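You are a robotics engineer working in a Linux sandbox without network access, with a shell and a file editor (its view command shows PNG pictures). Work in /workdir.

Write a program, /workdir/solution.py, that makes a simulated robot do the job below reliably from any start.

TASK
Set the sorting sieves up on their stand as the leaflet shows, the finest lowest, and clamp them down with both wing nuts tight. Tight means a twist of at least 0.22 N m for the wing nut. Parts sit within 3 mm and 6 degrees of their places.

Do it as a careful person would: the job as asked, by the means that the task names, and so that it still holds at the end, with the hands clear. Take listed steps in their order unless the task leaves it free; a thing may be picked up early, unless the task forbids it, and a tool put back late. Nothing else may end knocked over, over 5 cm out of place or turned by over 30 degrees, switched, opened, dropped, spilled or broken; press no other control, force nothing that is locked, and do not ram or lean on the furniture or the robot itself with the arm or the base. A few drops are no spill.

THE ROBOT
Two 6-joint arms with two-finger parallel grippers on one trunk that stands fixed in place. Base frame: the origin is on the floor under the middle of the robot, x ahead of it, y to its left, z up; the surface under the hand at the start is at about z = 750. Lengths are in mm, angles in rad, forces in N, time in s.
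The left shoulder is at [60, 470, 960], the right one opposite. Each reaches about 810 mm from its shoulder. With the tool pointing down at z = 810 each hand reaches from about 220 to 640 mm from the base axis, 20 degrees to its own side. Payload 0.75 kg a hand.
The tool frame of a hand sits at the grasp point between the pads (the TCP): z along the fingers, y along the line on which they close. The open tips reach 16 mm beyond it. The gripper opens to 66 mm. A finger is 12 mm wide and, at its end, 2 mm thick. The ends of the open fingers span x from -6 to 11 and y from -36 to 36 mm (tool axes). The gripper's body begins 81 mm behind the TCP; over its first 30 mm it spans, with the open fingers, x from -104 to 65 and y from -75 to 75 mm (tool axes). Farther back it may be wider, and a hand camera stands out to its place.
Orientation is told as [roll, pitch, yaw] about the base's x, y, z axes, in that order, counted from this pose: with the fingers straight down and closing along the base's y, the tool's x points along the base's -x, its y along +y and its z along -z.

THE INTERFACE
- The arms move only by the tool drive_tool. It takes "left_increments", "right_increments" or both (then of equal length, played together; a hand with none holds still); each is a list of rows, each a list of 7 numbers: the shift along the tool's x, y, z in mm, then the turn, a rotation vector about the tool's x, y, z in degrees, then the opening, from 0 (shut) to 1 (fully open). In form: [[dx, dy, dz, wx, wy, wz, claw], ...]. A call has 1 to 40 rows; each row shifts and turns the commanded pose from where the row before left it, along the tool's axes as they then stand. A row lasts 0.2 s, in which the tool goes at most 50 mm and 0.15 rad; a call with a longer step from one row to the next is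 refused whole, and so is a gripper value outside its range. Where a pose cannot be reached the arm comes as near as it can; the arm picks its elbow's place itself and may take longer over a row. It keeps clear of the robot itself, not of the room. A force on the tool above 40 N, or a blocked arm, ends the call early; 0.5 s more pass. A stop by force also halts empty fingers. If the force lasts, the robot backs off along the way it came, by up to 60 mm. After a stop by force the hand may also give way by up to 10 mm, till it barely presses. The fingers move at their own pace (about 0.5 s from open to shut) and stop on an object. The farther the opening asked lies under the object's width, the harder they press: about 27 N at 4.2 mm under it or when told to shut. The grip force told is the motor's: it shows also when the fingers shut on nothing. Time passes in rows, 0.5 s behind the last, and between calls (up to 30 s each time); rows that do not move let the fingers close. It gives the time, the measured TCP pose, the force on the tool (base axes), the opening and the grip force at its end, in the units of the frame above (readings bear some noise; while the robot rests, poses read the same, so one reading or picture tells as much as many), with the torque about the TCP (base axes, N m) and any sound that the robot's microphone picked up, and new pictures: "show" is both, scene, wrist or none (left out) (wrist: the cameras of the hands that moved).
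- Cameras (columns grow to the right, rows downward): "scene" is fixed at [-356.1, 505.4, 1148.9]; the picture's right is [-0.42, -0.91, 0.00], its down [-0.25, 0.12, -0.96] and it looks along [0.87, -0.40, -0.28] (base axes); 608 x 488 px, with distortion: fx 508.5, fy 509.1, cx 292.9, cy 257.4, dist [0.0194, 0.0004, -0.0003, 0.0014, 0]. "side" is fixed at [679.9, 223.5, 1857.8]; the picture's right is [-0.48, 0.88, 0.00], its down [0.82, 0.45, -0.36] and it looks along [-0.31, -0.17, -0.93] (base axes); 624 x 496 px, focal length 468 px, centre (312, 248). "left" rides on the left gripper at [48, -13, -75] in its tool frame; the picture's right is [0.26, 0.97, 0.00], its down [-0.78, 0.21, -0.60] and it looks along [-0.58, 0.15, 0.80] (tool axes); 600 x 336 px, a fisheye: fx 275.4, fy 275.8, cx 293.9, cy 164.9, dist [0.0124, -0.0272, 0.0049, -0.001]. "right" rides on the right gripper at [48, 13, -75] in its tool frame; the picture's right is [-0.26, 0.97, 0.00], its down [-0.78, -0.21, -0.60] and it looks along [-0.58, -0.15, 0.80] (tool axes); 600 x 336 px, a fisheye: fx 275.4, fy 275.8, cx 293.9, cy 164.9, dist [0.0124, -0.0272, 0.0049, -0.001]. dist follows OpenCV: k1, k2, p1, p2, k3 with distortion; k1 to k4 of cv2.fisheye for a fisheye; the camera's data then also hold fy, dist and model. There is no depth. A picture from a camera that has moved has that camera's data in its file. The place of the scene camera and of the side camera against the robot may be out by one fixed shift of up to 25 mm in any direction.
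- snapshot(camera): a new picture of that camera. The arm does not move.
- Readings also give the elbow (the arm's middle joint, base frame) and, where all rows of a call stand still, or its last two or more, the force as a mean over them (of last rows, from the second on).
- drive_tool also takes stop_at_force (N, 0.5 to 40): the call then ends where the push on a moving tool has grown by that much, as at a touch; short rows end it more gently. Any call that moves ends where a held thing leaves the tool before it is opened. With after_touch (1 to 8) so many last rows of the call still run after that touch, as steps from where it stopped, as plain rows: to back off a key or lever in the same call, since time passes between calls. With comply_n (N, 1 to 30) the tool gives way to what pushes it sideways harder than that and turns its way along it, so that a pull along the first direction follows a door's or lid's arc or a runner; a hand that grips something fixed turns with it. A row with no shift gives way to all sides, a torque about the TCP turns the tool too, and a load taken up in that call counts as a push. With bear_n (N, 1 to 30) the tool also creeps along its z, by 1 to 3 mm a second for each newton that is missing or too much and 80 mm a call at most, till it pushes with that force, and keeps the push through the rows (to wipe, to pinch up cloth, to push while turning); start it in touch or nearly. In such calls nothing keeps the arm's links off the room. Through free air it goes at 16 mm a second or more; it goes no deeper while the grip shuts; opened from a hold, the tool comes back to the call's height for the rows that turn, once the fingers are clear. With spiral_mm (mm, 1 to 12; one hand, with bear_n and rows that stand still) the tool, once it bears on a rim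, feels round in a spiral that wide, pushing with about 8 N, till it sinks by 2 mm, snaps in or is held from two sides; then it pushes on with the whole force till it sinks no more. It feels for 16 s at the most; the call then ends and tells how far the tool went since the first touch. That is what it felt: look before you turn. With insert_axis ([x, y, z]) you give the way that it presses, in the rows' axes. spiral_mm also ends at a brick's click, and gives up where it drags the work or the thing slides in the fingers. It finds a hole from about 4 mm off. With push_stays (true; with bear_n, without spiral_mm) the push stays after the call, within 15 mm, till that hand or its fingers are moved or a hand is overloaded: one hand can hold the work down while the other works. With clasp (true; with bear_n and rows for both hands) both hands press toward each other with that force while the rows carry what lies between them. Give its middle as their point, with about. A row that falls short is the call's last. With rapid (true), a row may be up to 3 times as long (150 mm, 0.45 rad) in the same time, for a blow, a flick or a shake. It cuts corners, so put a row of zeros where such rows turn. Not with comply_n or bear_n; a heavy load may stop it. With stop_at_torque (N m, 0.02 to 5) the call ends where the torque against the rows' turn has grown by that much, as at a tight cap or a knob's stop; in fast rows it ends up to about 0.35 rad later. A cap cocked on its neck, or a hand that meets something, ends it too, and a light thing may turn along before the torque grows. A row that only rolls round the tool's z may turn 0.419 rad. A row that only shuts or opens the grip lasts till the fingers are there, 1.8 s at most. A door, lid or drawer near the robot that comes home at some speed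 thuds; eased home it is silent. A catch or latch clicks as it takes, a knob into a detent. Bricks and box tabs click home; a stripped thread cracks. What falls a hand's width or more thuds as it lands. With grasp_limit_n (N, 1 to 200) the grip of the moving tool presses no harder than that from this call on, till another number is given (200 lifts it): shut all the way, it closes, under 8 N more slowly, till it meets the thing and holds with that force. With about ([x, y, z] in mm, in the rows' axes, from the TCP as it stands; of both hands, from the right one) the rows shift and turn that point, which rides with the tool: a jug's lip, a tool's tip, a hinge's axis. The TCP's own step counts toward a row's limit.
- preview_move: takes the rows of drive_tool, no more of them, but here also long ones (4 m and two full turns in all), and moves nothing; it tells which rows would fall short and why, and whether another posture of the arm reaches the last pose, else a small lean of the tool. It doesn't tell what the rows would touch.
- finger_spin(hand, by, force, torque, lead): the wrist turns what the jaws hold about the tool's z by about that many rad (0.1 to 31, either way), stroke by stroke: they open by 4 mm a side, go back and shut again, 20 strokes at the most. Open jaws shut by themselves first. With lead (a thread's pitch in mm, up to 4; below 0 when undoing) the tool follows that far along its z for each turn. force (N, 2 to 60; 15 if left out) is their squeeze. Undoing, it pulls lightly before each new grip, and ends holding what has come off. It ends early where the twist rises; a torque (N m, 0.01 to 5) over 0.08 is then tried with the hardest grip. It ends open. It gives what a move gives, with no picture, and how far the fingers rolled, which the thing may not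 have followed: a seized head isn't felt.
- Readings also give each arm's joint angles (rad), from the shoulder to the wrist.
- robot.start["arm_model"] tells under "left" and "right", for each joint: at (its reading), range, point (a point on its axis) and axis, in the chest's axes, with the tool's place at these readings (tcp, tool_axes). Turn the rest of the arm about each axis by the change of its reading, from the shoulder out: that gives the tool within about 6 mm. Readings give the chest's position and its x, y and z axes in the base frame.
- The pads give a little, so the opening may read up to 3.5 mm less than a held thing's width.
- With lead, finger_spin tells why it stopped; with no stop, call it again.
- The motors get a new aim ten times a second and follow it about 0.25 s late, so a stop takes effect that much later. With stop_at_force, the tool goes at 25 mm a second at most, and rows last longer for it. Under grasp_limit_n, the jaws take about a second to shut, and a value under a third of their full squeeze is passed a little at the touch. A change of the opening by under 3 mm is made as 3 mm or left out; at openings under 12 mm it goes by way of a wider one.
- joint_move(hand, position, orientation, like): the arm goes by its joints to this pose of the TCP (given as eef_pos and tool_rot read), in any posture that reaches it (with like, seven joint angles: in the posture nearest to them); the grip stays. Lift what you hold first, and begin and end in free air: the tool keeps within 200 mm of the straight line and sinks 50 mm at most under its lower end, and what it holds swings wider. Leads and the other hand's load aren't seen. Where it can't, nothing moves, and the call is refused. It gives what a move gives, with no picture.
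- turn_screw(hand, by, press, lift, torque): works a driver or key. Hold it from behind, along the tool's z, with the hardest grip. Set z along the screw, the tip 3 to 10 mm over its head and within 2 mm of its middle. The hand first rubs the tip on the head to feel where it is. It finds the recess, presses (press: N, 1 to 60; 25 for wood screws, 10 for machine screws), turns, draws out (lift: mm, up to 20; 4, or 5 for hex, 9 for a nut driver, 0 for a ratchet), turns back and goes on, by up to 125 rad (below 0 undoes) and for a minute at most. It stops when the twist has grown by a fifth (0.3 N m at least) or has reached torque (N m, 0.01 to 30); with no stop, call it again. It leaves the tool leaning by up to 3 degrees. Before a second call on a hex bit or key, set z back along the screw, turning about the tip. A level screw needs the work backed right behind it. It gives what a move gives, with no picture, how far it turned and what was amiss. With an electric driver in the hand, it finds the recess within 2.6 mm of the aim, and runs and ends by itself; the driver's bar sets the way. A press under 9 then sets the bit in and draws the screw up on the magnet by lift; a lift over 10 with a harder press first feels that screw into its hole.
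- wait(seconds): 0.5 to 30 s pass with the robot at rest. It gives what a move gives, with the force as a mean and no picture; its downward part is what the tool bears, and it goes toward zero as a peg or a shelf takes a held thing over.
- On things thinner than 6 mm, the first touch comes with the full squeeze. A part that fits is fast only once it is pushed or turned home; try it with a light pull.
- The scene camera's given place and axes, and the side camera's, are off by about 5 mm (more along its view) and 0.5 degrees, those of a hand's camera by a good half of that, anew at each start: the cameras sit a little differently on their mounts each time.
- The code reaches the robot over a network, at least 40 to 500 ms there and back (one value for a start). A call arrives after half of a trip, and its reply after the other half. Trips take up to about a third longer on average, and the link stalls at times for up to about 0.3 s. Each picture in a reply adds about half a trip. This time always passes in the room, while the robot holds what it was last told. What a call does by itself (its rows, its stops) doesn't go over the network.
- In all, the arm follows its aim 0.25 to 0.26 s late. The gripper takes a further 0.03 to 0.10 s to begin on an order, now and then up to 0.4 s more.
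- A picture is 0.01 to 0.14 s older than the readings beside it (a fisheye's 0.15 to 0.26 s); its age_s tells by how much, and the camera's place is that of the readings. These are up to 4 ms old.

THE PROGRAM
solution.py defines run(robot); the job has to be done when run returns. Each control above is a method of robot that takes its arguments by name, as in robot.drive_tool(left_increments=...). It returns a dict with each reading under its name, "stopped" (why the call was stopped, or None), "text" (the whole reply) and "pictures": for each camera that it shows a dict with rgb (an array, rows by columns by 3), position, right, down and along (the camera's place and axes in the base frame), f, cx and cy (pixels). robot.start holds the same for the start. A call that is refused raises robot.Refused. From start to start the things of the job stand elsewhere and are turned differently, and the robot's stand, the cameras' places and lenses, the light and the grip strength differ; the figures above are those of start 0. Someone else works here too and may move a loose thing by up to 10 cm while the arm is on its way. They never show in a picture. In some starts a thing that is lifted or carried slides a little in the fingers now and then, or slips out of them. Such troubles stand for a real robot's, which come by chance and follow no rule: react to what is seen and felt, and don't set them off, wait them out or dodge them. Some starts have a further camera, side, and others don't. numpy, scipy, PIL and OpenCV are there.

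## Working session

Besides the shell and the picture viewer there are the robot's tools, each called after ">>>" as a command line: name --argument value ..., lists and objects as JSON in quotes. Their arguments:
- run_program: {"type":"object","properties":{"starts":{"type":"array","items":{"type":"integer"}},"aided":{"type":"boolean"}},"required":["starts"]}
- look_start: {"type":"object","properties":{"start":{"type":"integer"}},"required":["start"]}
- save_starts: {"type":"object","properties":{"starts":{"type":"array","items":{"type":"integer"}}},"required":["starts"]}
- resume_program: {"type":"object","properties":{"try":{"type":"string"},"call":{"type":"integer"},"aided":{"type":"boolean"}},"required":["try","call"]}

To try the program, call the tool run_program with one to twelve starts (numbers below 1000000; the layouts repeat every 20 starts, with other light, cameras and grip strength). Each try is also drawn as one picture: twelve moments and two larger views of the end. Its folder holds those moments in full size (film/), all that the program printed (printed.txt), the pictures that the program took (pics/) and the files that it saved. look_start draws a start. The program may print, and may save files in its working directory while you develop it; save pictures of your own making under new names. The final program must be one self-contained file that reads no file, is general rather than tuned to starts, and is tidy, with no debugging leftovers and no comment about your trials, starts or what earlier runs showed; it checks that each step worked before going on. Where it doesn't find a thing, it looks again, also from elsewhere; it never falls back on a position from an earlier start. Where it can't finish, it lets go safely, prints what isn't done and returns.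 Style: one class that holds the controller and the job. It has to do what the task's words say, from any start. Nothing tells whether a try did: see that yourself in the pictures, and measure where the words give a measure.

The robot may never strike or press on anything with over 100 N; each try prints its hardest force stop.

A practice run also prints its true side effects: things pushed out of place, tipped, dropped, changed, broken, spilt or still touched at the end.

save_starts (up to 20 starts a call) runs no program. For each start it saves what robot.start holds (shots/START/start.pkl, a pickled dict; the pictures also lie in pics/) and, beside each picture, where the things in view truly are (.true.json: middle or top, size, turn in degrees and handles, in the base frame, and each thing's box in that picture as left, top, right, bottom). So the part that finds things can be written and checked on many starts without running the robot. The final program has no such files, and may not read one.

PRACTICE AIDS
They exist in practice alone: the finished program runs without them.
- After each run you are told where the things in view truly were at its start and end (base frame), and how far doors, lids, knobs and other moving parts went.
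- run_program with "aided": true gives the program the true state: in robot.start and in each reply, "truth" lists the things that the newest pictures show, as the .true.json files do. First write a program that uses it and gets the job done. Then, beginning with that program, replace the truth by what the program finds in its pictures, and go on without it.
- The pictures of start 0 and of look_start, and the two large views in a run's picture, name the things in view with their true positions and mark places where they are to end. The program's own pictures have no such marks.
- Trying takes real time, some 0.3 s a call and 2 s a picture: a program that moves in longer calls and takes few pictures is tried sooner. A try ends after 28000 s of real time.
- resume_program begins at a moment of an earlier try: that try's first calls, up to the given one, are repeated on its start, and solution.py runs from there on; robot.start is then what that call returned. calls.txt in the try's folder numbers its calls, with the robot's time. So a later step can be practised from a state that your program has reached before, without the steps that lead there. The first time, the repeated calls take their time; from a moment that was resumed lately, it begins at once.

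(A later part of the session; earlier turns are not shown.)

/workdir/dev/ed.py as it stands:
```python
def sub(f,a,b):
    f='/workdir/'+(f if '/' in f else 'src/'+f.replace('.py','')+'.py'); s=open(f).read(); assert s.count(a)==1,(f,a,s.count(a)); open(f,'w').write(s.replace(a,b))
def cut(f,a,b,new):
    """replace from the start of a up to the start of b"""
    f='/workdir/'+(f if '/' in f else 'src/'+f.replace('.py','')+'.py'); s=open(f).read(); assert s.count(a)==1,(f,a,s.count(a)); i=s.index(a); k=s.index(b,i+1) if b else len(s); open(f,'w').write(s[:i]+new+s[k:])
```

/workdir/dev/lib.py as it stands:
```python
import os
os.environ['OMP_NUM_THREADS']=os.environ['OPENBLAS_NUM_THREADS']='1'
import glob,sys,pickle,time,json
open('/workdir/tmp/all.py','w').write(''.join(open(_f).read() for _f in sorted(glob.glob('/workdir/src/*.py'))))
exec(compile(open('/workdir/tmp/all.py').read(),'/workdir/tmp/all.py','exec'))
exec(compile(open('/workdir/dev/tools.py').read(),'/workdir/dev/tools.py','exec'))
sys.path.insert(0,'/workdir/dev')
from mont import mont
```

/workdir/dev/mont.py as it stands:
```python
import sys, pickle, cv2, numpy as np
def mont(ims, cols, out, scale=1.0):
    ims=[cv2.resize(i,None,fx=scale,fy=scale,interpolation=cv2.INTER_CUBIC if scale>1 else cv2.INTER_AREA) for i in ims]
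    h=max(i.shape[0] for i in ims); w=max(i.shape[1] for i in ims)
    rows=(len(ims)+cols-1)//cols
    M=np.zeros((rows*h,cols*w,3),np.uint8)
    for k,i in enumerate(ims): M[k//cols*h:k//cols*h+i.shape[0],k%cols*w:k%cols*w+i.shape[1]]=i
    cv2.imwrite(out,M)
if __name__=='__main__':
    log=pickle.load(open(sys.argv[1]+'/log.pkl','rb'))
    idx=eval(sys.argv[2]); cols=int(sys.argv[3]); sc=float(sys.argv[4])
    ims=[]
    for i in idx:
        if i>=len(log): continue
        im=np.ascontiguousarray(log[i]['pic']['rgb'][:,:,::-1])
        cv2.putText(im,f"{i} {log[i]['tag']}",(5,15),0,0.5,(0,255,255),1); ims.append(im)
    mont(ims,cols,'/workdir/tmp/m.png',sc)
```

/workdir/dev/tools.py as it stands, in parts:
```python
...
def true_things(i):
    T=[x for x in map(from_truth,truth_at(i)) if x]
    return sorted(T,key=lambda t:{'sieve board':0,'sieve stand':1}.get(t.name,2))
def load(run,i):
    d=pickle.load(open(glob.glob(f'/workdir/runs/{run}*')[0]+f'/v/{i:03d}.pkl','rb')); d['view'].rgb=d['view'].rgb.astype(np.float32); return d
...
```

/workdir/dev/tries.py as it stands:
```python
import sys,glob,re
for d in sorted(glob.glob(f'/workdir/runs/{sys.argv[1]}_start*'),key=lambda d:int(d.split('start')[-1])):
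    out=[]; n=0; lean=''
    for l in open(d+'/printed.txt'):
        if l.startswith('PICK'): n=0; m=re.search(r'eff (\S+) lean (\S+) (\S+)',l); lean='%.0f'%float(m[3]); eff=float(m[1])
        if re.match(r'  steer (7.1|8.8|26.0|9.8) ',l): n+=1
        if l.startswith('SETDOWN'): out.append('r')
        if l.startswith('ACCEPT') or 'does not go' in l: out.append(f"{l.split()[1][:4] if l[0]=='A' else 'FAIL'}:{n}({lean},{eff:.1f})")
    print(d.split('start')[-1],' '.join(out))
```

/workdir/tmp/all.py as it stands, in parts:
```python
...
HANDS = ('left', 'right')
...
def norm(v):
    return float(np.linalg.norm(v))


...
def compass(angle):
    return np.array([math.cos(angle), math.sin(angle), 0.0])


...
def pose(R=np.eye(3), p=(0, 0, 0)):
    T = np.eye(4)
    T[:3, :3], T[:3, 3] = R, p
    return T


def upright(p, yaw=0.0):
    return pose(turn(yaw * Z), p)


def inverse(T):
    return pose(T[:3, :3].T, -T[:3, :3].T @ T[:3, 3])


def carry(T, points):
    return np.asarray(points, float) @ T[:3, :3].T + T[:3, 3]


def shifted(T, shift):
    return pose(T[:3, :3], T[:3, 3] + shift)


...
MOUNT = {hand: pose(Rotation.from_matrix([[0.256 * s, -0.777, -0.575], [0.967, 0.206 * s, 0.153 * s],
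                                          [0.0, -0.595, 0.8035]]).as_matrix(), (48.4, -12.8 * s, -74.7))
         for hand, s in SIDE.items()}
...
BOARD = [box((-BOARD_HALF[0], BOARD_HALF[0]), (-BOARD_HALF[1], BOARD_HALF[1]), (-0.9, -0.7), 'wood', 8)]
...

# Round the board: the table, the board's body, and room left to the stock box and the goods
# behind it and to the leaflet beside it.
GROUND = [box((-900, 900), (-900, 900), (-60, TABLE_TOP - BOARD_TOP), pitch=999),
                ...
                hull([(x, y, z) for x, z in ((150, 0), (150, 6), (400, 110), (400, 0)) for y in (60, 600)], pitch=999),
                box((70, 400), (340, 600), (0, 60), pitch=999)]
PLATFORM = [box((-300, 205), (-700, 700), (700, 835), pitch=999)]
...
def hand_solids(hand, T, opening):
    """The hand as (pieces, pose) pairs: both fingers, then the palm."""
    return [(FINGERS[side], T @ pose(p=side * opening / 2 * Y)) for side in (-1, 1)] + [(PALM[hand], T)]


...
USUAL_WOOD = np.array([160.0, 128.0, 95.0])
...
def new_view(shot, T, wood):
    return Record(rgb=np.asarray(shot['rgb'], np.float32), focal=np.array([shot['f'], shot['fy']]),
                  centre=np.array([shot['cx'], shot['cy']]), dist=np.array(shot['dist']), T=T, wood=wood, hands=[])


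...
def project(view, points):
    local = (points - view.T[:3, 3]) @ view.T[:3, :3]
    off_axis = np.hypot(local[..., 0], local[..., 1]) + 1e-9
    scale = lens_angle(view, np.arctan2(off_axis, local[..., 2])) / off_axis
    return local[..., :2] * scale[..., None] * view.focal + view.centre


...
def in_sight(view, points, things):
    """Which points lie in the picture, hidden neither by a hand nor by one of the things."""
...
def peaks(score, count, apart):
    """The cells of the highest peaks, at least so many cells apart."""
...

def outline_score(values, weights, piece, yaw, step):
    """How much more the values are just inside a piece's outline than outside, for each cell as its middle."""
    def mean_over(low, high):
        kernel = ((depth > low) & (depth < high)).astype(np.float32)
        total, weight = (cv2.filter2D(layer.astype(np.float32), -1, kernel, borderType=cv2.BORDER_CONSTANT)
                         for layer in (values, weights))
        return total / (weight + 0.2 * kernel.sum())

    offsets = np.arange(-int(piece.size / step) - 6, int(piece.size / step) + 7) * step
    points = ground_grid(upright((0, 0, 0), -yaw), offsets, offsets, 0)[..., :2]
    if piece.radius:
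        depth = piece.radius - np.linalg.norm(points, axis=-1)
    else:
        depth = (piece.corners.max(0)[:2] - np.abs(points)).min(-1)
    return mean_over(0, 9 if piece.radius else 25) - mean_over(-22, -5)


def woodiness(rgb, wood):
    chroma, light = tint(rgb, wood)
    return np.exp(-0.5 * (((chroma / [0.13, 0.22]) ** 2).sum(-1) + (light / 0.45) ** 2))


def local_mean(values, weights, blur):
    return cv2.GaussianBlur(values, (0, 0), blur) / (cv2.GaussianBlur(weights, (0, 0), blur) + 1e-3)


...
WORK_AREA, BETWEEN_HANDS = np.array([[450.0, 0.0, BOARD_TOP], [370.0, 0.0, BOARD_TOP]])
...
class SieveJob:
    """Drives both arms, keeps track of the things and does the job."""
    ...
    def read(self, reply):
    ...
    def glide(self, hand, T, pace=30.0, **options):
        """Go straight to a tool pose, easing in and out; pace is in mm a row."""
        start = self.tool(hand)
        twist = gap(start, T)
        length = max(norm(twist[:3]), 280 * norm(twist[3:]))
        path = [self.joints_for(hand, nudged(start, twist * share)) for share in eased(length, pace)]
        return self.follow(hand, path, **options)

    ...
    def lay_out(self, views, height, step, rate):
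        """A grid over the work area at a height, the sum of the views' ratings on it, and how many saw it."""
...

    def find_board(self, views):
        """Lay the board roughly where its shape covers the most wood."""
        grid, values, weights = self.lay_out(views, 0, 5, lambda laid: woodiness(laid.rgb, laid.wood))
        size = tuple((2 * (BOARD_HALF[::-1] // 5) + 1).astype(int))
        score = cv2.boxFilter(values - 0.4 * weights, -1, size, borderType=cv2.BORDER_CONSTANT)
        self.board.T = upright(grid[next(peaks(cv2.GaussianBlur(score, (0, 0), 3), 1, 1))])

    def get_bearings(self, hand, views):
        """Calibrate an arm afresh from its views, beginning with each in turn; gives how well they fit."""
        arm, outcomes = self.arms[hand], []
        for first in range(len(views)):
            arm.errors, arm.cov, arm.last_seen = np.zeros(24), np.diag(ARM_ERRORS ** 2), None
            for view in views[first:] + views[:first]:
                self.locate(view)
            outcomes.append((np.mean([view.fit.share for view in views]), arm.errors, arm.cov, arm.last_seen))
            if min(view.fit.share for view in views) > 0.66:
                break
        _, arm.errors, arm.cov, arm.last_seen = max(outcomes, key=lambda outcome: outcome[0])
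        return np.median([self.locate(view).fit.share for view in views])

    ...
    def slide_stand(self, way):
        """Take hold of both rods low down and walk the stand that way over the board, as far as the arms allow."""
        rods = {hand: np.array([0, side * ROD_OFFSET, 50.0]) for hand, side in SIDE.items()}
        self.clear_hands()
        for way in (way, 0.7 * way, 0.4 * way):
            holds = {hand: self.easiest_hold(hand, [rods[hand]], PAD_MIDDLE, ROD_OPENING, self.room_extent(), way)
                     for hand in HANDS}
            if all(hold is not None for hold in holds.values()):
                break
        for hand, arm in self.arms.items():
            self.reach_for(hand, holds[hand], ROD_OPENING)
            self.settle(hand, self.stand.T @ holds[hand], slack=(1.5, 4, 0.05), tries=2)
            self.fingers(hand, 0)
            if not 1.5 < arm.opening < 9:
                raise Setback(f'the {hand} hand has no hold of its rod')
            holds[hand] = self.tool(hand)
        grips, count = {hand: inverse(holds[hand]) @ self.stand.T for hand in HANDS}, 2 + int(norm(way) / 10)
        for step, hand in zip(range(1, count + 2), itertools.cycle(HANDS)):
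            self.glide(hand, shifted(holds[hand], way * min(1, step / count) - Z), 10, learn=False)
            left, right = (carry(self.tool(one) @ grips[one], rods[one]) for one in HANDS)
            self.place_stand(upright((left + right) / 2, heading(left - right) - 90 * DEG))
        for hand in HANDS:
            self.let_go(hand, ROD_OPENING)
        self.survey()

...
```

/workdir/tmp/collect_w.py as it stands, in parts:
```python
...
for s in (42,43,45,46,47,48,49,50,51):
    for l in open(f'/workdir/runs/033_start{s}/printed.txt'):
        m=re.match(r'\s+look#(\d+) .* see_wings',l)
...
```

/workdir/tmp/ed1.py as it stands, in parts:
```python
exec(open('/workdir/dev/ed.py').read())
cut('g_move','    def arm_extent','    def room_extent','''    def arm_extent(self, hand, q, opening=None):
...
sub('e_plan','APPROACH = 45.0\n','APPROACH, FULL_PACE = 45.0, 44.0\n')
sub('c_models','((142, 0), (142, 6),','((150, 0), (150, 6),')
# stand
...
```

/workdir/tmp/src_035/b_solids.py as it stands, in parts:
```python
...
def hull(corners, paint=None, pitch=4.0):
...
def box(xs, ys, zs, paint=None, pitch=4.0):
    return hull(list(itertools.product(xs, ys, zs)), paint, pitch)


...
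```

View /workdir/tmp/m.png

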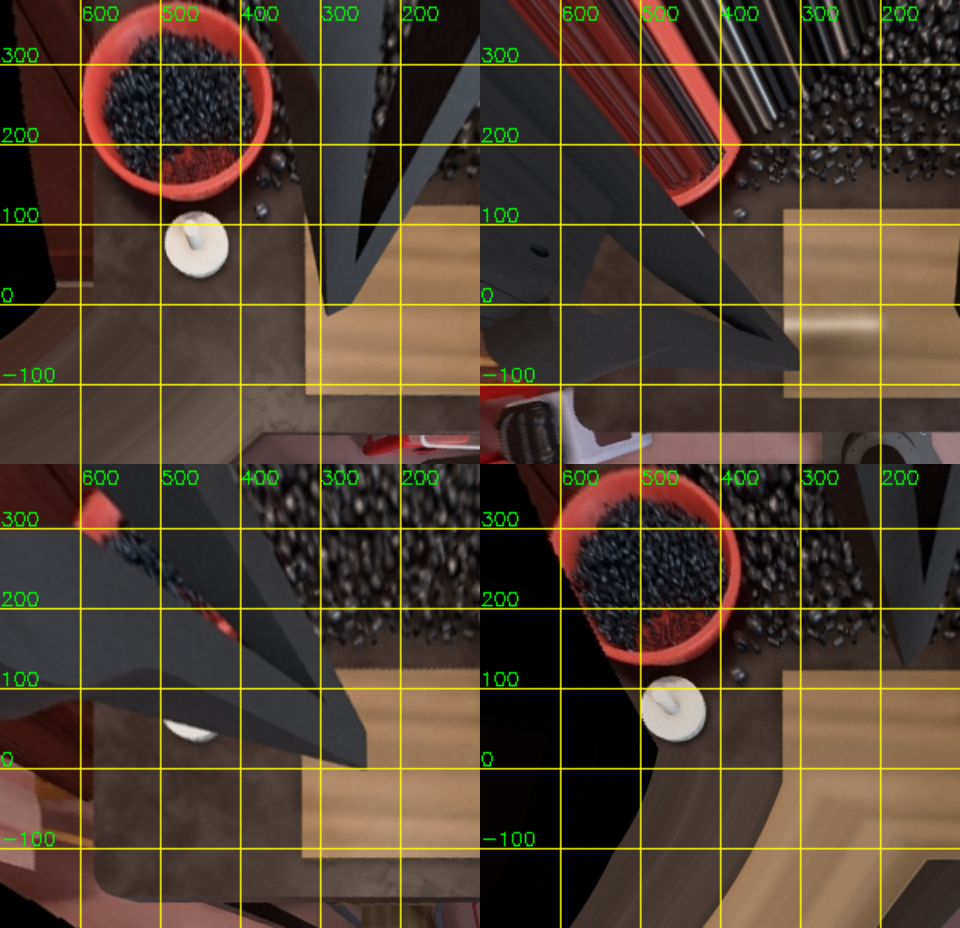

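```bash
cd /workdir; cat > tmp/t1.py <<'E'
exec(open('/workdir/dev/lib.py').read())
from scipy.optimize import minimize
for s in (66,73,81):
    D=[load(f'035_start{s}',i) for i in range(1,60)]; B=D[0]['things'][0].T; V=[]
    for d in D:
        v=d['view']; c=carry(B,np.array([[150,430,40.],[190,360,40],[190,500,40]]))
        if in_sight(v,c,d['things'][1:2]).sum()>=2: 
            v.red=cv2.GaussianBlur((np.log(v.rgb[...,0]+10)-np.log(v.rgb[...,1]+10)-np.log(v.wood[0]/v.wood[1])>0.25).astype(np.float32)*(v.rgb[...,0]>0.6*v.wood[0]),(0,0),1.2); V.append(v)
    a=np.linspace(0,math.tau,60); 
    def cost(p):
        t=0
        for v in V:
            for dr,w in ((-4,1),(4,-1)):
                P=carry(B,np.c_[p[0]+(p[2]+dr)*np.cos(a),p[1]+(p[2]+dr)*np.sin(a),0*a+p[3]]); px=project(v,P).astype(np.float32)
                t+=w*(cv2.remap(v.red,px[None,:,0],px[None,:,1],cv2.INTER_LINEAR)[0]).sum()
        return -t
    R=min((minimize(cost,x0,method='Nelder-Mead',options=dict(maxfev=250)) for x0 in ([191,431,100,40],[175,420,95,55],[205,440,105,28],[165,410,90,65])),key=lambda r:r.fun); print(s,len(V),R.x,R.fun)
E
python3 tmp/t1.py & 
cat > tmp/t_board.py <<'E'
exec(open('/workdir/dev/lib.py').read())
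def first_looks(d):
    out=[]
    for h in HANDS:
        f=sorted(glob.glob(f'{d}/pics/*_{h}.png'))[1]; c=json.load(open(f[:-3]+'json')); c['rgb']=cv2.imread(f)[:,:,::-1]
        T=pose(np.c_[c['right'],c['down'],c['along']],c['position']); v=new_view(c,T,USUAL_WOOD)
        v.hands=[(p,inverse(MOUNT[h])@Tt,0.8) for p,Tt in hand_solids(h,pose(),66)[:2]]; out.append(v)
    return out
st=pickle.load(open('/workdir/shots/0/start.pkl','rb')); rng=np.random.default_rng(0); E=[]
for d in sorted(glob.glob('/workdir/runs/03[345]_start*')):
    s=int(d.split('start')[-1]); true=true_things(s)[0].T[:2,3]
    try: V=first_looks(d)
    except Exception: continue
    base=[v.rgb for v in V]; e=[]
    for k in range(5):
        for v,b in zip(V,base): v.rgb=np.clip(b*np.exp((k>0)*(rng.normal(0,.07,3)+rng.normal(0,.15))),0,255).astype(np.float32)
        j=SieveJob(Record(start=st)); j.things=[j.board]; j.find_board(V); e.append(j.board.T[:2,3]-true)
    E.append(e)
E=np.array(E); n=np.linalg.norm(E,axis=2); print(n[:,0].round()); print(n[:,1:].max(1).round(),E[:,0].mean(0))
E
python3 tmp/t_board.py; wait
```

```text
66 10 [204.56 464.7  109.24  25.06] -175.28115844726562
73 9 [203.55 465.36 107.81  23.92] -123.8481674194336
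81 24 [206.57 465.2  110.44  23.88] -286.4852600097656
[ 14.  16.  75.  11.  11.   5.  40.  14.  25.  30.  10.  21.  22.  29.  21.  22.  14.  25.  14.  10.  21.  14.  10.  11.  25.  11.  14.  11.  21.  10.   5.  54.  18.  25.  22. 462.]
[ 60. 630. 398.  25. 515. 622. 303. 401.  78.  47. 437. 227. 381. 391. 480. 390. 589. 622. 535. 576. 615.  27.  16. 588. 195. 576. 445. 405.  50. 642. 585. 501. 580. 631. 539. 622.] [-7.92 12.64]
```

```bash
cd /workdir; python3 - <<'E'
exec(open('/workdir/dev/ed.py').read())
cut('h_find','    def find_board','    def get_bearings','''    def find_board(self, views):
        """Lay the board roughly where its shape is lighter and yellower than the table round it."""
        self.board.T = upright(WORK_AREA)
        grid, values, weights = self.lay_out(views, 0, 5, lambda laid: woodiness(laid.rgb, laid.seen))
        score = outline_score(values, weights, BOARD[0], 0.0, 5, 2)
        score -= 0.1 * (np.linalg.norm(grid - WORK_AREA, axis=-1) / 250) ** 4
        self.board.T = upright(grid[next(peaks(score, 1, 1))])

''')
cut('d_w','def woodiness','def local_mean','''def woodiness(rgb, seen):
    """How much lighter and yellower than most of the seen ones each colour is, whatever the colour cast."""
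    level = np.log(rgb + 10.0) @ [0.0, 2.5, -1.5]
    return np.tanh(2 * (level - np.median(level[seen])))


''')
sub('d_w','def outline_score(values, weights, piece, yaw, step):','def outline_score(values, weights, piece, yaw, step, breadth=1):')
sub('d_w','kernel = ((depth > low) & (depth < high))','kernel = ((depth > breadth * low) & (depth < breadth * high))')
sub('d_w','''    offsets = np.arange(-int(piece.size / step) - 6, int(piece.size / step) + 7) * step
''','''    cells = int(piece.size / step) + 6 * breadth
    offsets = np.arange(-cells, cells + 1) * step
''')
sub('c_models','''                box((70, 400), (340, 600), (0, 60), pitch=999)]''','''                box((100, 150), (361, 383), (0, 8), pitch=999),
                hull([(205, 465, z) + (92 + z) * compass(angle) for angle in np.arange(0, math.tau, 0.3) for z in (0, 22)]
                     + [(205, 465, 30)], pitch=999)]''')
sub('c_models','''hull([(205, 465, z) + (92 + z) * compass(angle) for angle in np.arange(0, math.tau, 0.3) for z in (0, 22)]
                     + [(205, 465, 30)], pitch=999)]''','''hull([(205, 465, z) + (101 + z / 2) * compass(k / 3.2) for k in range(20) for z in (0, 28)], pitch=999)]''')
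sub('c_models','''# Round the board: the table, the board's body, and room left to the stock box and the goods
# behind it and to the leaflet beside it.''','''# Round the board: the table, the board's body, and the room to be left to the stock box, the leaflet,
# the heap of goods, its outlier and the bowl.''')
E
grep -n "size=" src/b_solids.py; python3 tmp/t_board.py
```

```text
13:                  middle=middle, size=np.linalg.norm(corners - middle, axis=1).max(),
[21. 11. 11. 15.  5.  5. 11. 11. 10. 25. 15. 16. 16. 11. 16. 18. 28. 30. 29. 21. 15.  7. 10. 10. 30.  7.  7. 11. 18. 10. 16. 18. 18. 28. 16. 11.]
[21. 11. 11. 15.  5.  7. 11. 11. 10. 25. 15. 16. 16. 16. 16. 18. 28. 30. 34. 21. 15.  7. 10. 10. 30.  7.  7. 11. 18. 10. 18. 22. 18. 28. 16. 11.] [-8.19  2.5 ]
```

```bash
cd /workdir; python3 - <<'E'
exec(open('/workdir/dev/ed.py').read())
sub('j_stand','''        for step, hand in zip(range(1, count + 2), itertools.cycle(HANDS)):
            self.glide(hand, shifted(holds[hand], way * min(1, step / count) - Z), 10, learn=False)''','''        lift = 4 * Z if way[0] > 0 else -Z  # a soft arm bears down as it pushes
        for step, hand in zip(range(1, count + 2), itertools.cycle(HANDS)):
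            self.glide(hand, shifted(holds[hand], way * min(1, step / count) + lift), 10, learn=False)''')
import glob,re
for d in sorted(glob.glob('/workdir/runs/035_start*')):
    L=open(d+'/printed.txt').read().split('\n'); out=[]; cur=None
    for l in L:
        if 'fingers (17.5' in l: cur=[]
        m=re.match(r'  roll (\S+) (\S+) M (\S+) w (\S+) g (\S+).*\[(-?\d+)\]',l)
        if m and cur is not None: cur.append((float(m[3]),float(m[5]),int(m[6]),'STOP' in l))
        if 'fingers (27.5' in l: last=cur; cur=None; pend=True
        m=re.search(r'total (\S+)',l)
        if m and 'pend' in dir() and pend:
            pend=False; out.append(f'{m[1]}:M{last[-1][0]:.2f}/g{last[-1][1]:.0f}/n{len(last)}{"S"*last[-1][3]}' if last else 'none')
        if l.startswith('STEP screw'): out.append('|')
    print(d[-2:],' '.join(out))
E
```

```text
57 | | 6.14:M0.49/g6/n17 6.16:M0.49/g6/n5 | 5.97:M-0.00/g0/n17S 6.04:M0.11/g0/n10 6.06:M0.57/g13/n4 | 6.17:M0.61/g14/n4
62 | | 6.00:M0.12/g1/n13 6.17:M0.50/g10/n12 | 6.03:M0.51/g9/n19 | 6.18:M0.83/g13/n4
64 | | 6.11:M0.34/g9/n16 6.17:M0.53/g10/n9 | 5.89:M0.18/g0/n14 6.04:M0.49/g11/n12 | 6.18:M0.89/g16/n4
65 | | 5.84:M0.09/g1/n5 5.93:M0.03/g0/n3 6.16:M0.01/g2/n15S 6.17:M0.13/g0/n7 6.19:M0.57/g10/n5 | 5.76:M-0.00/g0/n3S 6.04:M0.54/g5/n20 | 6.19:M0.62/g9/n4
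66 
67 | | 6.01:M0.13/g1/n11 6.11:M0.14/g0/n9 6.27:M-0.03/g0/n9S 6.32:M0.54/g8/n7 | 5.81:M0.14/g7/n6 5.91:M0.02/g2/n7S 5.91:M0.10/g0/n15 6.04:M0.11/g9/n15 6.06:M0.54/g11/n4 | 6.32:M0.62/g11/n3
70 | | 6.07:M0.28/g3/n13 6.18:M0.56/g12/n12 | 5.93:M0.06/g6/n18 5.96:M0.01/g0/n2S 6.02:M0.49/g9/n8 | 6.19:M0.72/g12/n4
73 | | 6.05:M0.21/g5/n15 6.08:M-0.01/g0/n3S 6.17:M0.54/g8/n10 | 5.93:M0.01/g1/n10S 6.05:M0.55/g9/n11 | 6.19:M0.95/g4/n4
74 | | 6.05:M0.19/g10/n15 6.17:M0.54/g10/n12 | 5.85:M-0.01/g0/n7S 5.88:M0.15/g0/n9 5.99:M0.06/g3/n17 6.03:M0.52/g17/n6 | 6.18:M0.89/g17/n4
76 | | 5.99:M-0.01/g1/n11S 6.19:M0.46/g5/n14 | 5.96:M-0.02/g0/n15S 6.01:M0.48/g11/n7 | 6.19:M0.88/g14/n3
81 | | 6.17:M0.48/g9/n18 6.23:M0.50/g13/n9 | 6.01:M0.49/g8/n20 | 6.24:M0.97/g14/n4
88 
```

```bash
cd /workdir; grep -B14 "does not sit" runs/035_start70/printed.txt | grep -v "look#\|CHECK" | cut -c1-170;  grep -A5 "does not sit" runs/035_start70/printed.txt | grep "lid \[" | cut -c1-150; echo; grep -B12 "has no hold" runs/035_start74/printed.txt | grep -v "look#\|CHECK" | cut -c1-170; grep -A4 "has no hold" runs/035_start74/printed.txt | grep spots | cut -c90-250; echo; grep -B14 "has not stayed" runs/035_start81/printed.txt | grep -v "look#\|CHECK" | cut -c1-170; echo; python3 dev/tries.py 035
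```

```text
  refit measure [ 0.1 -0.2  0.   1.5 -1.1  0. ] 0.65/181 [523.8  26.2 897.8] 0.5 [([527, 28, 912], 75, 1, [896, 928])]
  steer 8.8 [ 0.2 -0.3  9.3  0.6 -0.6  4.6] [-5.  6.  1.]
  steer 2.8 [ 0.4 -0.3  3.7  0.9  2.3 11.4] [-4.  6.  1.]
  steer -1.5 [ 1.8 -2.2  2.4 -5.5  2.9 16.3] [ 2. -0.  3.]
  refit measure [-0.2  0.3 -0.4  5.2 -9.5  0. ] 0.77/160 [523.6  26.4 885.4] 0.4 [([527, 28, 900], 76, 1, [884, 916])]
  fingers (40.0,) 39.7 0.1
  refit accept [ 2.  -2.1  0.7 10.4 -4.6 -0. ] 0.74/196 [524.   26.2 884.1] 0.7 [([527, 27, 899], 76, 0, [883, 914])]
  at ['install', '<genexpr>', 'advance', 'accept', 'accept'] c208 t423
Setback: the sieve lid does not sit in its place.
    sieve lid [523.8  26.3 883.6] 0.1 0.71/689 [([527, 27, 899], 76, 0, [883, 914])]

  NUT 0.46/216 [ 451.8 -409.4  757.3] 78 [ 0.27  0.96 -0.  ] [([399, -224, 758], -60, 133, [746, 770])]
PICK wing nut right eff 17.73 lean 7.5 7.5 to [ 465. -218.  771.] 124.0
  confirm [ 0.2 -0.4 -0.  37.5 21.8 -1.7] 0.77/114 [([399, -224, 758], -60, 133, [746, 770])]
  confirm [ 0.6 -0.2  0.1 16.6  9.  -6.6] 0.67/113 [([399, -224, 758], -60, 133, [746, 770])]
  steer 0 [ -0.3   0.6   2.1 -13.3  -5.6  20.1] [-5. -3.  6.]
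  steer 0 [ -0.2   0.6   2.1 -13.3  -5.6  20.1] [-1. -1. 10.]
  steer -1 [ -0.3   0.6   2.  -11.4  -5.5  20.8] [-0. -1. 11.]
  fingers (0,) 28.1 8.2
  at ['install', '<genexpr>', 'advance', 'pick', 'pick', 'check_grip'] c371 t775
Setback: the right hand has no hold of the wing nut.

  steer 0 [ 0.   0.5  2.5 -0.6  1.8  6.8] [2. 1. 6.]
  steer 0 [ 0.1  0.4  2.5 -0.5  1.8  6.8] [3. 2. 6.]
  steer -1 [ 0.1  0.4  2.5 -0.4  1.8  8.9] [-6. -5.  7.]
  fingers (0,) 34.4 8.5
  picked [([451, -92, 793], 119, 90, [780, 805])]
  refit measure [  0.4   0.6   0.3 -16.2 -45.5  11.1] 0.77/104 [463.4 -68.2 784. ] 21.2 [([468, -70, 792], 76, 24, [780, 804])]
  steer -1 [ 0.4  0.3  0.8  4.4 10.2 -7.5] [-4. -7.  5.]
  fingers (42.0,) 42.4 0.1
SETDOWN wing nut [([464, -68, 768], 75, 0, [759, 778])]
  NUT 0.51/91 [466.7 -78.4 766.2] 151 [0.36 0.93 0.  ] [([464, -68, 768], 75, 0, [759, 778])]
  at ['install', '<genexpr>', 'advance'] c291 t540
Setback: the wing nut has not stayed where it was put.

57 catc:1(0,0.7) fine:1(40,1.2) medi:2(10,0.4) coar:2(30,0.9) siev:2(40,1.1) clam:3(10,1.4) r wing:1(50,2.0) r wing:6(30,0.6)
62 catc:1(30,1.1) fine:1(40,1.1) medi:1(10,0.7) coar:5(30,0.7) siev:2(30,0.9) clam:2(20,1.7) r r wing:7(20,0.5) r wing:6(30,0.8)
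64 catc:2(50,2.0) fine:1(40,1.3) medi:1(40,1.4) coar:2(30,0.9) siev:2(40,1.1) clam:6(40,2.1) r wing:4(30,0.8) r wing:1(40,1.1)
65 catc:1(0,0.7) fine:2(20,1.1) medi:1(10,0.4) coar:2(30,1.0) siev:7(40,1.1) clam:2(10,1.4) r wing:2(50,1.7) r wing:2(10,0.4)
66 catc:2(30,1.1) fine:3(40,1.2) medi:1(20,0.5) coar:1(40,1.2)
67 catc:1(30,1.1) fine:1(30,1.2) medi:1(20,0.5) coar:1(40,1.2) siev:1(40,1.4) clam:1(30,1.6) r r wing:1(20,0.5) r wing:3(30,0.8)
70 catc:2(40,1.4) fine:1(30,1.2) medi:3(40,1.1) coar:3(20,0.6) siev:1(30,1.3) clam:3(30,1.6) r r wing:1(20,0.6) r wing:3(30,0.7)
73 catc:1(0,0.7) fine:3(0,0.3) medi:2(10,0.3) coar:8(40,1.1) siev:2(40,1.2) clam:1(10,1.3) wing:1(40,1.6) r wing:3(20,0.5)
74 catc:3(50,2.2) fine:2(40,1.2) medi:1(40,1.5) coar:1(30,1.0) siev:1(40,1.1) r clam:3(50,2.8) r r wing:3(30,0.9) r r wing:2(40,1.1)
76 catc:2(40,1.0) fine:1(40,1.4) medi:1(20,0.6) coar:1(20,0.6) siev:1(50,2.6) clam:7(30,1.7) r wing:2(20,0.5) FAIL:14(30,0.8) wing:4(30,0.8)
81 r catc:2(30,1.3) fine:3(30,1.1) medi:2(40,1.6) coar:1(30,0.7) siev:1(30,0.8) clam:1(30,2.0) r wing:2(40,1.3) r wing:1(40,1.4)
88 
```

```bash
cd /workdir; n=$(grep -n "does not go into" runs/035_start76/printed.txt | cut -d: -f1); sed -n "$((n-95)),${n}p" runs/035_start76/printed.txt | grep -v "look#\|steer 13\|steer 9" | cut -c1-150 | tail -42
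```

```text
CHECKPOINT 310 310
STEP survey [] t614
STOCK #122-131 c330 t664 0.95/165 0.87/192 0.80/818 0.75/814 0.81/754 0.81/736 0.98/178 0.84/271 0.81/906 0.77/832 board [ 528.7 -122. ] [([525, -120,
    stand [ 579.4 -122.   759. ] 0.0 0.78/4216 [([575, -120, 838], -90, 0, [759, 917])]
    wing nut [ 580.1 -181.   910.1] 0.7 0.79/443 [([575, -178, 919], 123, 0, [910, 928])]
    spots [array([ 395., -422.]), array([357.,  14.]), array([ 355., -158.]), array([357., 388.])] [([390, -422, 759], 106, 0, [750, 769]), ([575, -17
CHECKPOINT 330 330
STEP install ['wing nut'] t664
  NUT 0.78/233 [ 393.8 -424.9  759.2] 105 [ 0. -0.  1.] [([390, -422, 759], 106, 0, [750, 769])]
PICK wing nut right eff 0.85 lean 30.0 30.0 to [579. -64. 910.] 0.0
  confirm [-0.  -0.3 -0.  -0.5  1.   8.7] 0.83/116 [([390, -422, 759], 106, 0, [750, 769])]
  confirm [ 0.3  0.4  0.1 -0.3 -0.7  6.8] 0.88/116 [([390, -422, 759], 106, 0, [750, 769])]
  steer 0 [ -0.7   0.1  -0.6   0.7   6.5 -20. ] [-3. -0.  3.]
  fingers (0,) 33.7 33.0
  picked [([389, -423, 791], 107, 0, [781, 800])]
  refit measure [  1.1   0.7  -1.5 100.9  18.5 -15.7] 0.87/176 [582.2 -62.6 932.2] 6.3 [([577, -60, 942], -30, 4, [932, 952])]
  refit measure [ 0.   0.1  0.7 -2.7 -3.3  3.2] 0.84/176 [578.8 -63.2 926.2] 0.5 [([573, -60, 936], -30, 4, [925, 946])]
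  steer 3.8 [ 1.1  0.3  6.4 -5.4 -3.4 -2.8] [-5. -5.  3.]
  steer 3.8 [ 1.   0.5  6.9 -1.8 -3.4 -8.8] [-4. -4.  4.]
  refit measure [0.  0.1 0.2 4.7 3.8 0. ] 0.88/178 [578.1 -65.7 917.9] 0.7 [([573, -62, 928], -31, 4, [917, 939])]
  steer 3.8 [ 0.8  0.1  6.4 -4.3  0.4  3.3] [-6. -4.  3.]
  steer 3.8 [ 0.7  0.9  6.7 -6.2  5.4  4.6] [-12.  -8.   1.]
  refit measure [-0.1  0.2  0.1  6.5  8.7 -2. ] 0.83/168 [579.4 -64.4 922.9] 0.9 [([574, -61, 933], -30, 4, [922, 943])]
  steer 3.8 [ 1.5  0.9  7.  -7.7  4.3 24.4] [2. 2. 5.]
  steer 3.8 [ 1.   1.3  6.3 -7.4  9.2 20.4] [4. 3. 6.]
  refit measure [-0.1  0.2  0.1 -3.1 10.1  0.3] 0.82/169 [579.1 -64.9 923.3] 1.5 [([574, -62, 933], -29, 6, [922, 944])]
  steer 3.8 [  1.4   1.5   7.2 -15.3  14.7  29.5] [-2. -2.  2.]
  steer 3.8 [  0.9   1.    6.2 -18.6  21.4  30.4] [-10.  -7.   0.]
  refit measure [ 0.3 -0.2 -0.1 -0.  -3.9  2.4] 0.82/169 [579.5 -64.7 921.6] 1.8 [([574, -61, 931], -28, 7, [920, 943])]
  steer 3.8 [  1.8   2.    7.3 -18.   19.2  38.1] [-7. -6.  0.]
  steer 3.8 [  1.5   2.2   7.1 -23.5  24.   40.4] [-3. -1.  1.]
  refit measure [-0.2  0.   0.  -4.2 -4.9 -1.3] 0.82/170 [579.4 -64.1 927.1] 1.8 [([574, -61, 937], -28, 7, [925, 948])]
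  steer 3.8 [  1.3   1.8   6.4 -28.9  24.9  27. ] [-3. -2.  3.]
  steer 3.8 [  1.6   2.6   6.9 -29.6  26.3  34. ] [12.  8.  8.]
  refit measure [ -0.2  -0.9  -0.2 -72.2  12.9   6.6] 0.81/178 [581.2 -64.2 929.3] 5.9 [([576, -60, 939], -29, 9, [927, 950])]
  steer 3.8 [  1.9   2.1   6.1 -87.1  61.6 -14.3] [11.  7.  8.]
  steer 3.8 [  1.1   0.7   4.4 -92.4  62.4 -14. ] [3. 2. 3.]
  steer -1.5 [  1.4   0.4   2.3 -91.6  64.  -11.9] [ 2. -0.  6.]
  refit measure [ -0.6  -0.2   0.5 -30.6  12.9  -2.6] 0.76/176 [580.3 -63.9 912.6] 8.3 [([576, -60, 922], -31, 12, [910, 933])]
  at ['install', '<genexpr>', 'advance', 'insert'] c407 t814
CHECKPOINT 407_fail 407
Setback: the wing nut does not go into its place.
```

```bash
cd /workdir; wc -l src/*.py; cat src/k_clamp.py
```

```text
  210 src/a_geom.py
  122 src/b_solids.py
   78 src/c_models.py
  250 src/d_vision.py
   85 src/d_w.py
  148 src/e_plan.py
  221 src/f_core.py
  158 src/g_move.py
  214 src/h_find.py
  193 src/i_job.py
   75 src/j_stand.py
  170 src/k_clamp.py
   52 src/m_run.py
 1976 total

    # ------------------------------------------------------------ turning the nuts

    def place_nut(self, nut, yaw):
        """Note a nut's pose on its rod from how far it has been turned."""
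        nut.T = upright(carry(self.stand.T, (0, nut.side * ROD_OFFSET, nut.height - PITCH * nut.turned / math.tau)), yaw)

    def turning_posture(self, nut):
        """The hand that stands most upright over a nut with its elbow well bent, and its joint readings there."""
        for lean, hand in itertools.product(np.arange(4, 40) * DEG, HANDS):
            R = hand_axes(heading(nut.T[:3, 3] - SHOULDER[hand]), lean)
            q = self.joints_for(hand, pose(R, carry(nut.T, PINS_OUT * Z) - R @ PINS))
            if q[2] > max(0.7, 1.3 - 1.5 * lean) and joint_room(q) > 0.03:
                return hand, q
        raise Setback('no hand reaches the wing nut')

    def brace(self, hand, sweep):
        """Set the shut fingers on the stand's plate, clear of the room that the other hand sweeps."""
        corners = [(-36, 44 * side, PLATE_HEIGHT + 6) for side in (-1, 1)]
        hold = self.easiest_hold(hand, corners, FINGERTIP, 0, np.vstack([self.room_extent(), sweep]))
        self.reach_for(hand, hold, 0)
        self.glide(hand, shifted(self.stand.T @ hold, -7 * Z), 15, learn=False)
        self.press(hand)

    def press(self, hand):
        q = self.arms[hand].q
        step = jacobian(hand, q, carry(self.tool(hand), FINGERTIP))[2] * -BRACE_FORCE / JOINT_STIFFNESS
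        self.follow(hand, list(np.linspace(q, q + step, 7)[1:]), learn=False)

    def work_nut(self, hand, path, learn=False, **options):
        """Move the hand that turns a nut; tells whether it got there. A stop ends the other hand's push."""
        stopped = self.follow(hand, path, learn, harmless=('torque grew', 'left the tool'), **options)
        if stopped:
            self.press(OTHER[hand])
        return not stopped

    def with_pins_at(self, hand, q, point, joints=(1, 3, 4)):
        """The posture q, changed in these joints alone so that the point lies between the fingers."""
        q, joints = q.copy(), list(joints)
        for _ in range(2):
            here = carry(self.tool(hand, q), PINS)
            q[joints] += np.linalg.lstsq(jacobian(hand, q, here)[:3, joints], point - here, rcond=None)[0]
        return q

    def pins_off(self, hand, nut):
        """How far the fingers' middle is from a nut's axis, and how high over its foot."""
        off = carry(self.tool(hand), PINS) - nut.T[:3, 3]
        return norm(off[:2]), off[2]

    def pins_to(self, hand, nut, heights, learn=False):
        """Move the fingers along a nut's axis."""
        q = self.arms[hand].q
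        self.work_nut(hand, [self.with_pins_at(hand, q, carry(nut.T, height * Z)) for height in heights], learn)

    def torque(self, hand):
        return -self.arms[hand].moment @ self.tool(hand)[:3, 2]

    def roll(self, hand, nut, to, limit):
        """Roll the hand about the line midway between its fingers; tells whether it got there."""
        arm, point = self.arms[hand], carry(self.tool(hand), PINS)
        path = [self.with_pins_at(hand, np.r_[arm.q[:5], angle], point, (3, 4))
                for angle in np.linspace(arm.q[5], to, 2 + int(abs(to - arm.q[5]) / 0.14))[1:]]
        free = self.work_nut(hand, path, stop_at_torque=limit)
        nut.pushed = max(nut.pushed, arm.q[5] - nut.entered_at - FREE_PLAY)
        return free

    def hover(self, hand, nut):
        """Hold the fingers over both sides of the wings, with room to roll on."""
        arm, wings = self.arms[hand], compass(heading(nut.T[:3, 0]) - nut.pushed)
        angle = min(np.arange(-2.7, 0.45, 0.03), key=lambda a: abs(self.tool(hand, np.r_[arm.q[:5], a])[:3, 1] @ wings))
        if abs(angle - arm.q[5]) > 0.2:
            self.play(hand, [arm.aim @ upright((0, 0, 0), (angle - arm.q[5]) * share) for share in (0.5, 1)])
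        if (np.abs(arm.q - nut.posture)[[0, 2]] > (0.018, 0.05)).any():
            q = self.with_pins_at(hand, np.r_[nut.posture[:5], arm.q[5]], carry(nut.T, (PINS_OUT + 2) * Z))
            self.work_nut(hand, list(np.linspace(arm.q, q, 4)[1:]), learn=True)
        for _ in range(2):
            aside, height = self.pins_off(hand, nut)
            if aside > 1.6 or abs(height - PINS_OUT) > 6:
                self.pins_to(hand, nut, [PINS_OUT - 3] * 2, learn=True)

    def see_wings(self, hand, nut):
        """Look just where a nut is, and how far it has followed the hand."""
        self.hover(hand, nut)
        view, expected, poses = self.look(hand, drift=1.5), heading(nut.T[:3, 0]) - nut.pushed, []
        nut.turned += nut.pushed
        slip, nut.pushed = min(45 * DEG, nut.pushed / 2), 0.0
        for yaw in np.arange(0, 180, 9) * DEG:
            self.place_nut(nut, yaw)
            poses.append(nut.T)
        best = best_fit(nut, poses, [view], self.things, 4, 6)
        self.place_nut(nut, expected)
        if belief(best) < 0.4:
            raise Setback('the wing nut is not to be seen on its rod')
        nut.turned += wrap(expected - heading(best.T[:3, 0]) + slip, math.pi) - slip
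        nut.T = upright(best.T[:3, 3], heading(best.T[:3, 0]))

    def enter(self, hand, nut):
        """Lower the fingers on both sides of a nut's hub."""
        for _ in range(5):
            self.hover(hand, nut)
            for heights in ([11, 6, 2.5, 0, 0], [0, 0], [0, 0], [0, 0]):
                self.pins_to(hand, nut, PINS_IN + np.array(heights))
                aside, height = self.pins_off(hand, nut)
                if aside < 2.5 and -3.5 < height - PINS_IN < 2.5:
                    nut.entered_at = self.arms[hand].q[5]
                    return
                if aside > 4:
                    break
            self.leave(hand, nut)
        raise Setback('the fingers do not get down beside the wing nut')

    def leave(self, hand, nut):
        self.arms[hand].claw = RUNNING_OPENING / FULL_OPENING
        for extra in (0, 2, 4, 6):
            height = self.pins_off(hand, nut)[1]
            if height < PINS_OUT - 6:
                self.pins_to(hand, nut, np.linspace(height + 4, PINS_OUT + extra, 4))
        self.see_wings(hand, nut)

    def attend_to(self, nut):
        """Bring one hand over a nut and hold the stand down with the other; gives the first."""
        self.clear_hands()
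        self.place_nut(nut, heading(nut.T[:3, 0]))
        hand, q = self.turning_posture(nut)
        nut.posture, self.arms[hand].claw = q, 1.0
        self.travel(hand, shifted(self.tool(hand, q), 10 * Z))
        self.check_stand(self.look(hand, drift=2))
        self.fingers(hand, RUNNING_OPENING, grasp_limit_n=200)
        self.brace(OTHER[hand], np.vstack([self.arm_extent(hand, np.r_[q[:5], a]) for a in np.arange(-2.8, 2.9, 0.4)]))
        self.see_wings(hand, nut)
        return hand

    def run_down(self, hand, nut):
        """Turn a nut down its rod, stroke by stroke, till it is about to bear on the yoke."""
        for _ in range(30):
            left = SNUG_TURNS * math.tau - nut.turned
            if left < 0.4:
                return
            self.enter(hand, nut)
            free = self.roll(hand, nut, min(nut.entered_at + FREE_PLAY + min(left, LONGEST_STROKE), LAST_ROLL), 0.3)
            nut.drags += [self.torque(hand)] * free
            self.leave(hand, nut)
            if not free and left < math.tau:
                return
        raise Setback('the wing nut does not run down its rod')

    def tighten(self, hand, nut):
        """Turn a nut on in small steps till two readings in a row show that it is tight."""
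        arm, drag = self.arms[hand], np.median(nut.drags)
        for _ in range(10):
            self.enter(hand, nut)
            self.fingers(hand, TIGHTENING_OPENING)
            angle, torques = nut.entered_at + FREE_PLAY - 0.2, [0.0]
            end = min(angle + LONGEST_STROKE, LAST_ROLL)
            while (angle < end and min(torques[-2:]) < TIGHT and self.pins_off(hand, nut)[0] < 8
                   and self.roll(hand, nut, angle, 1.0)):
                torques.append(self.torque(hand) - drag)
                angle += 0.03 if torques[-1] > TIGHT else 0.2 if len(torques) > 4 and max(torques[-2:]) < 0.12 else 0.1
            self.fingers(hand, RUNNING_OPENING + 5)
            self.roll(hand, nut, arm.q[5] - 0.4, 1.0)
            self.leave(hand, nut)
            if min(torques[-2:]) > TIGHT:
                return
        raise Setback('the wing nut does not come tight')

    def screw(self, nut, tight):
        hand = self.attend_to(nut)
        self.run_down(hand, nut)
        if tight:
            self.tighten(hand, nut)
```

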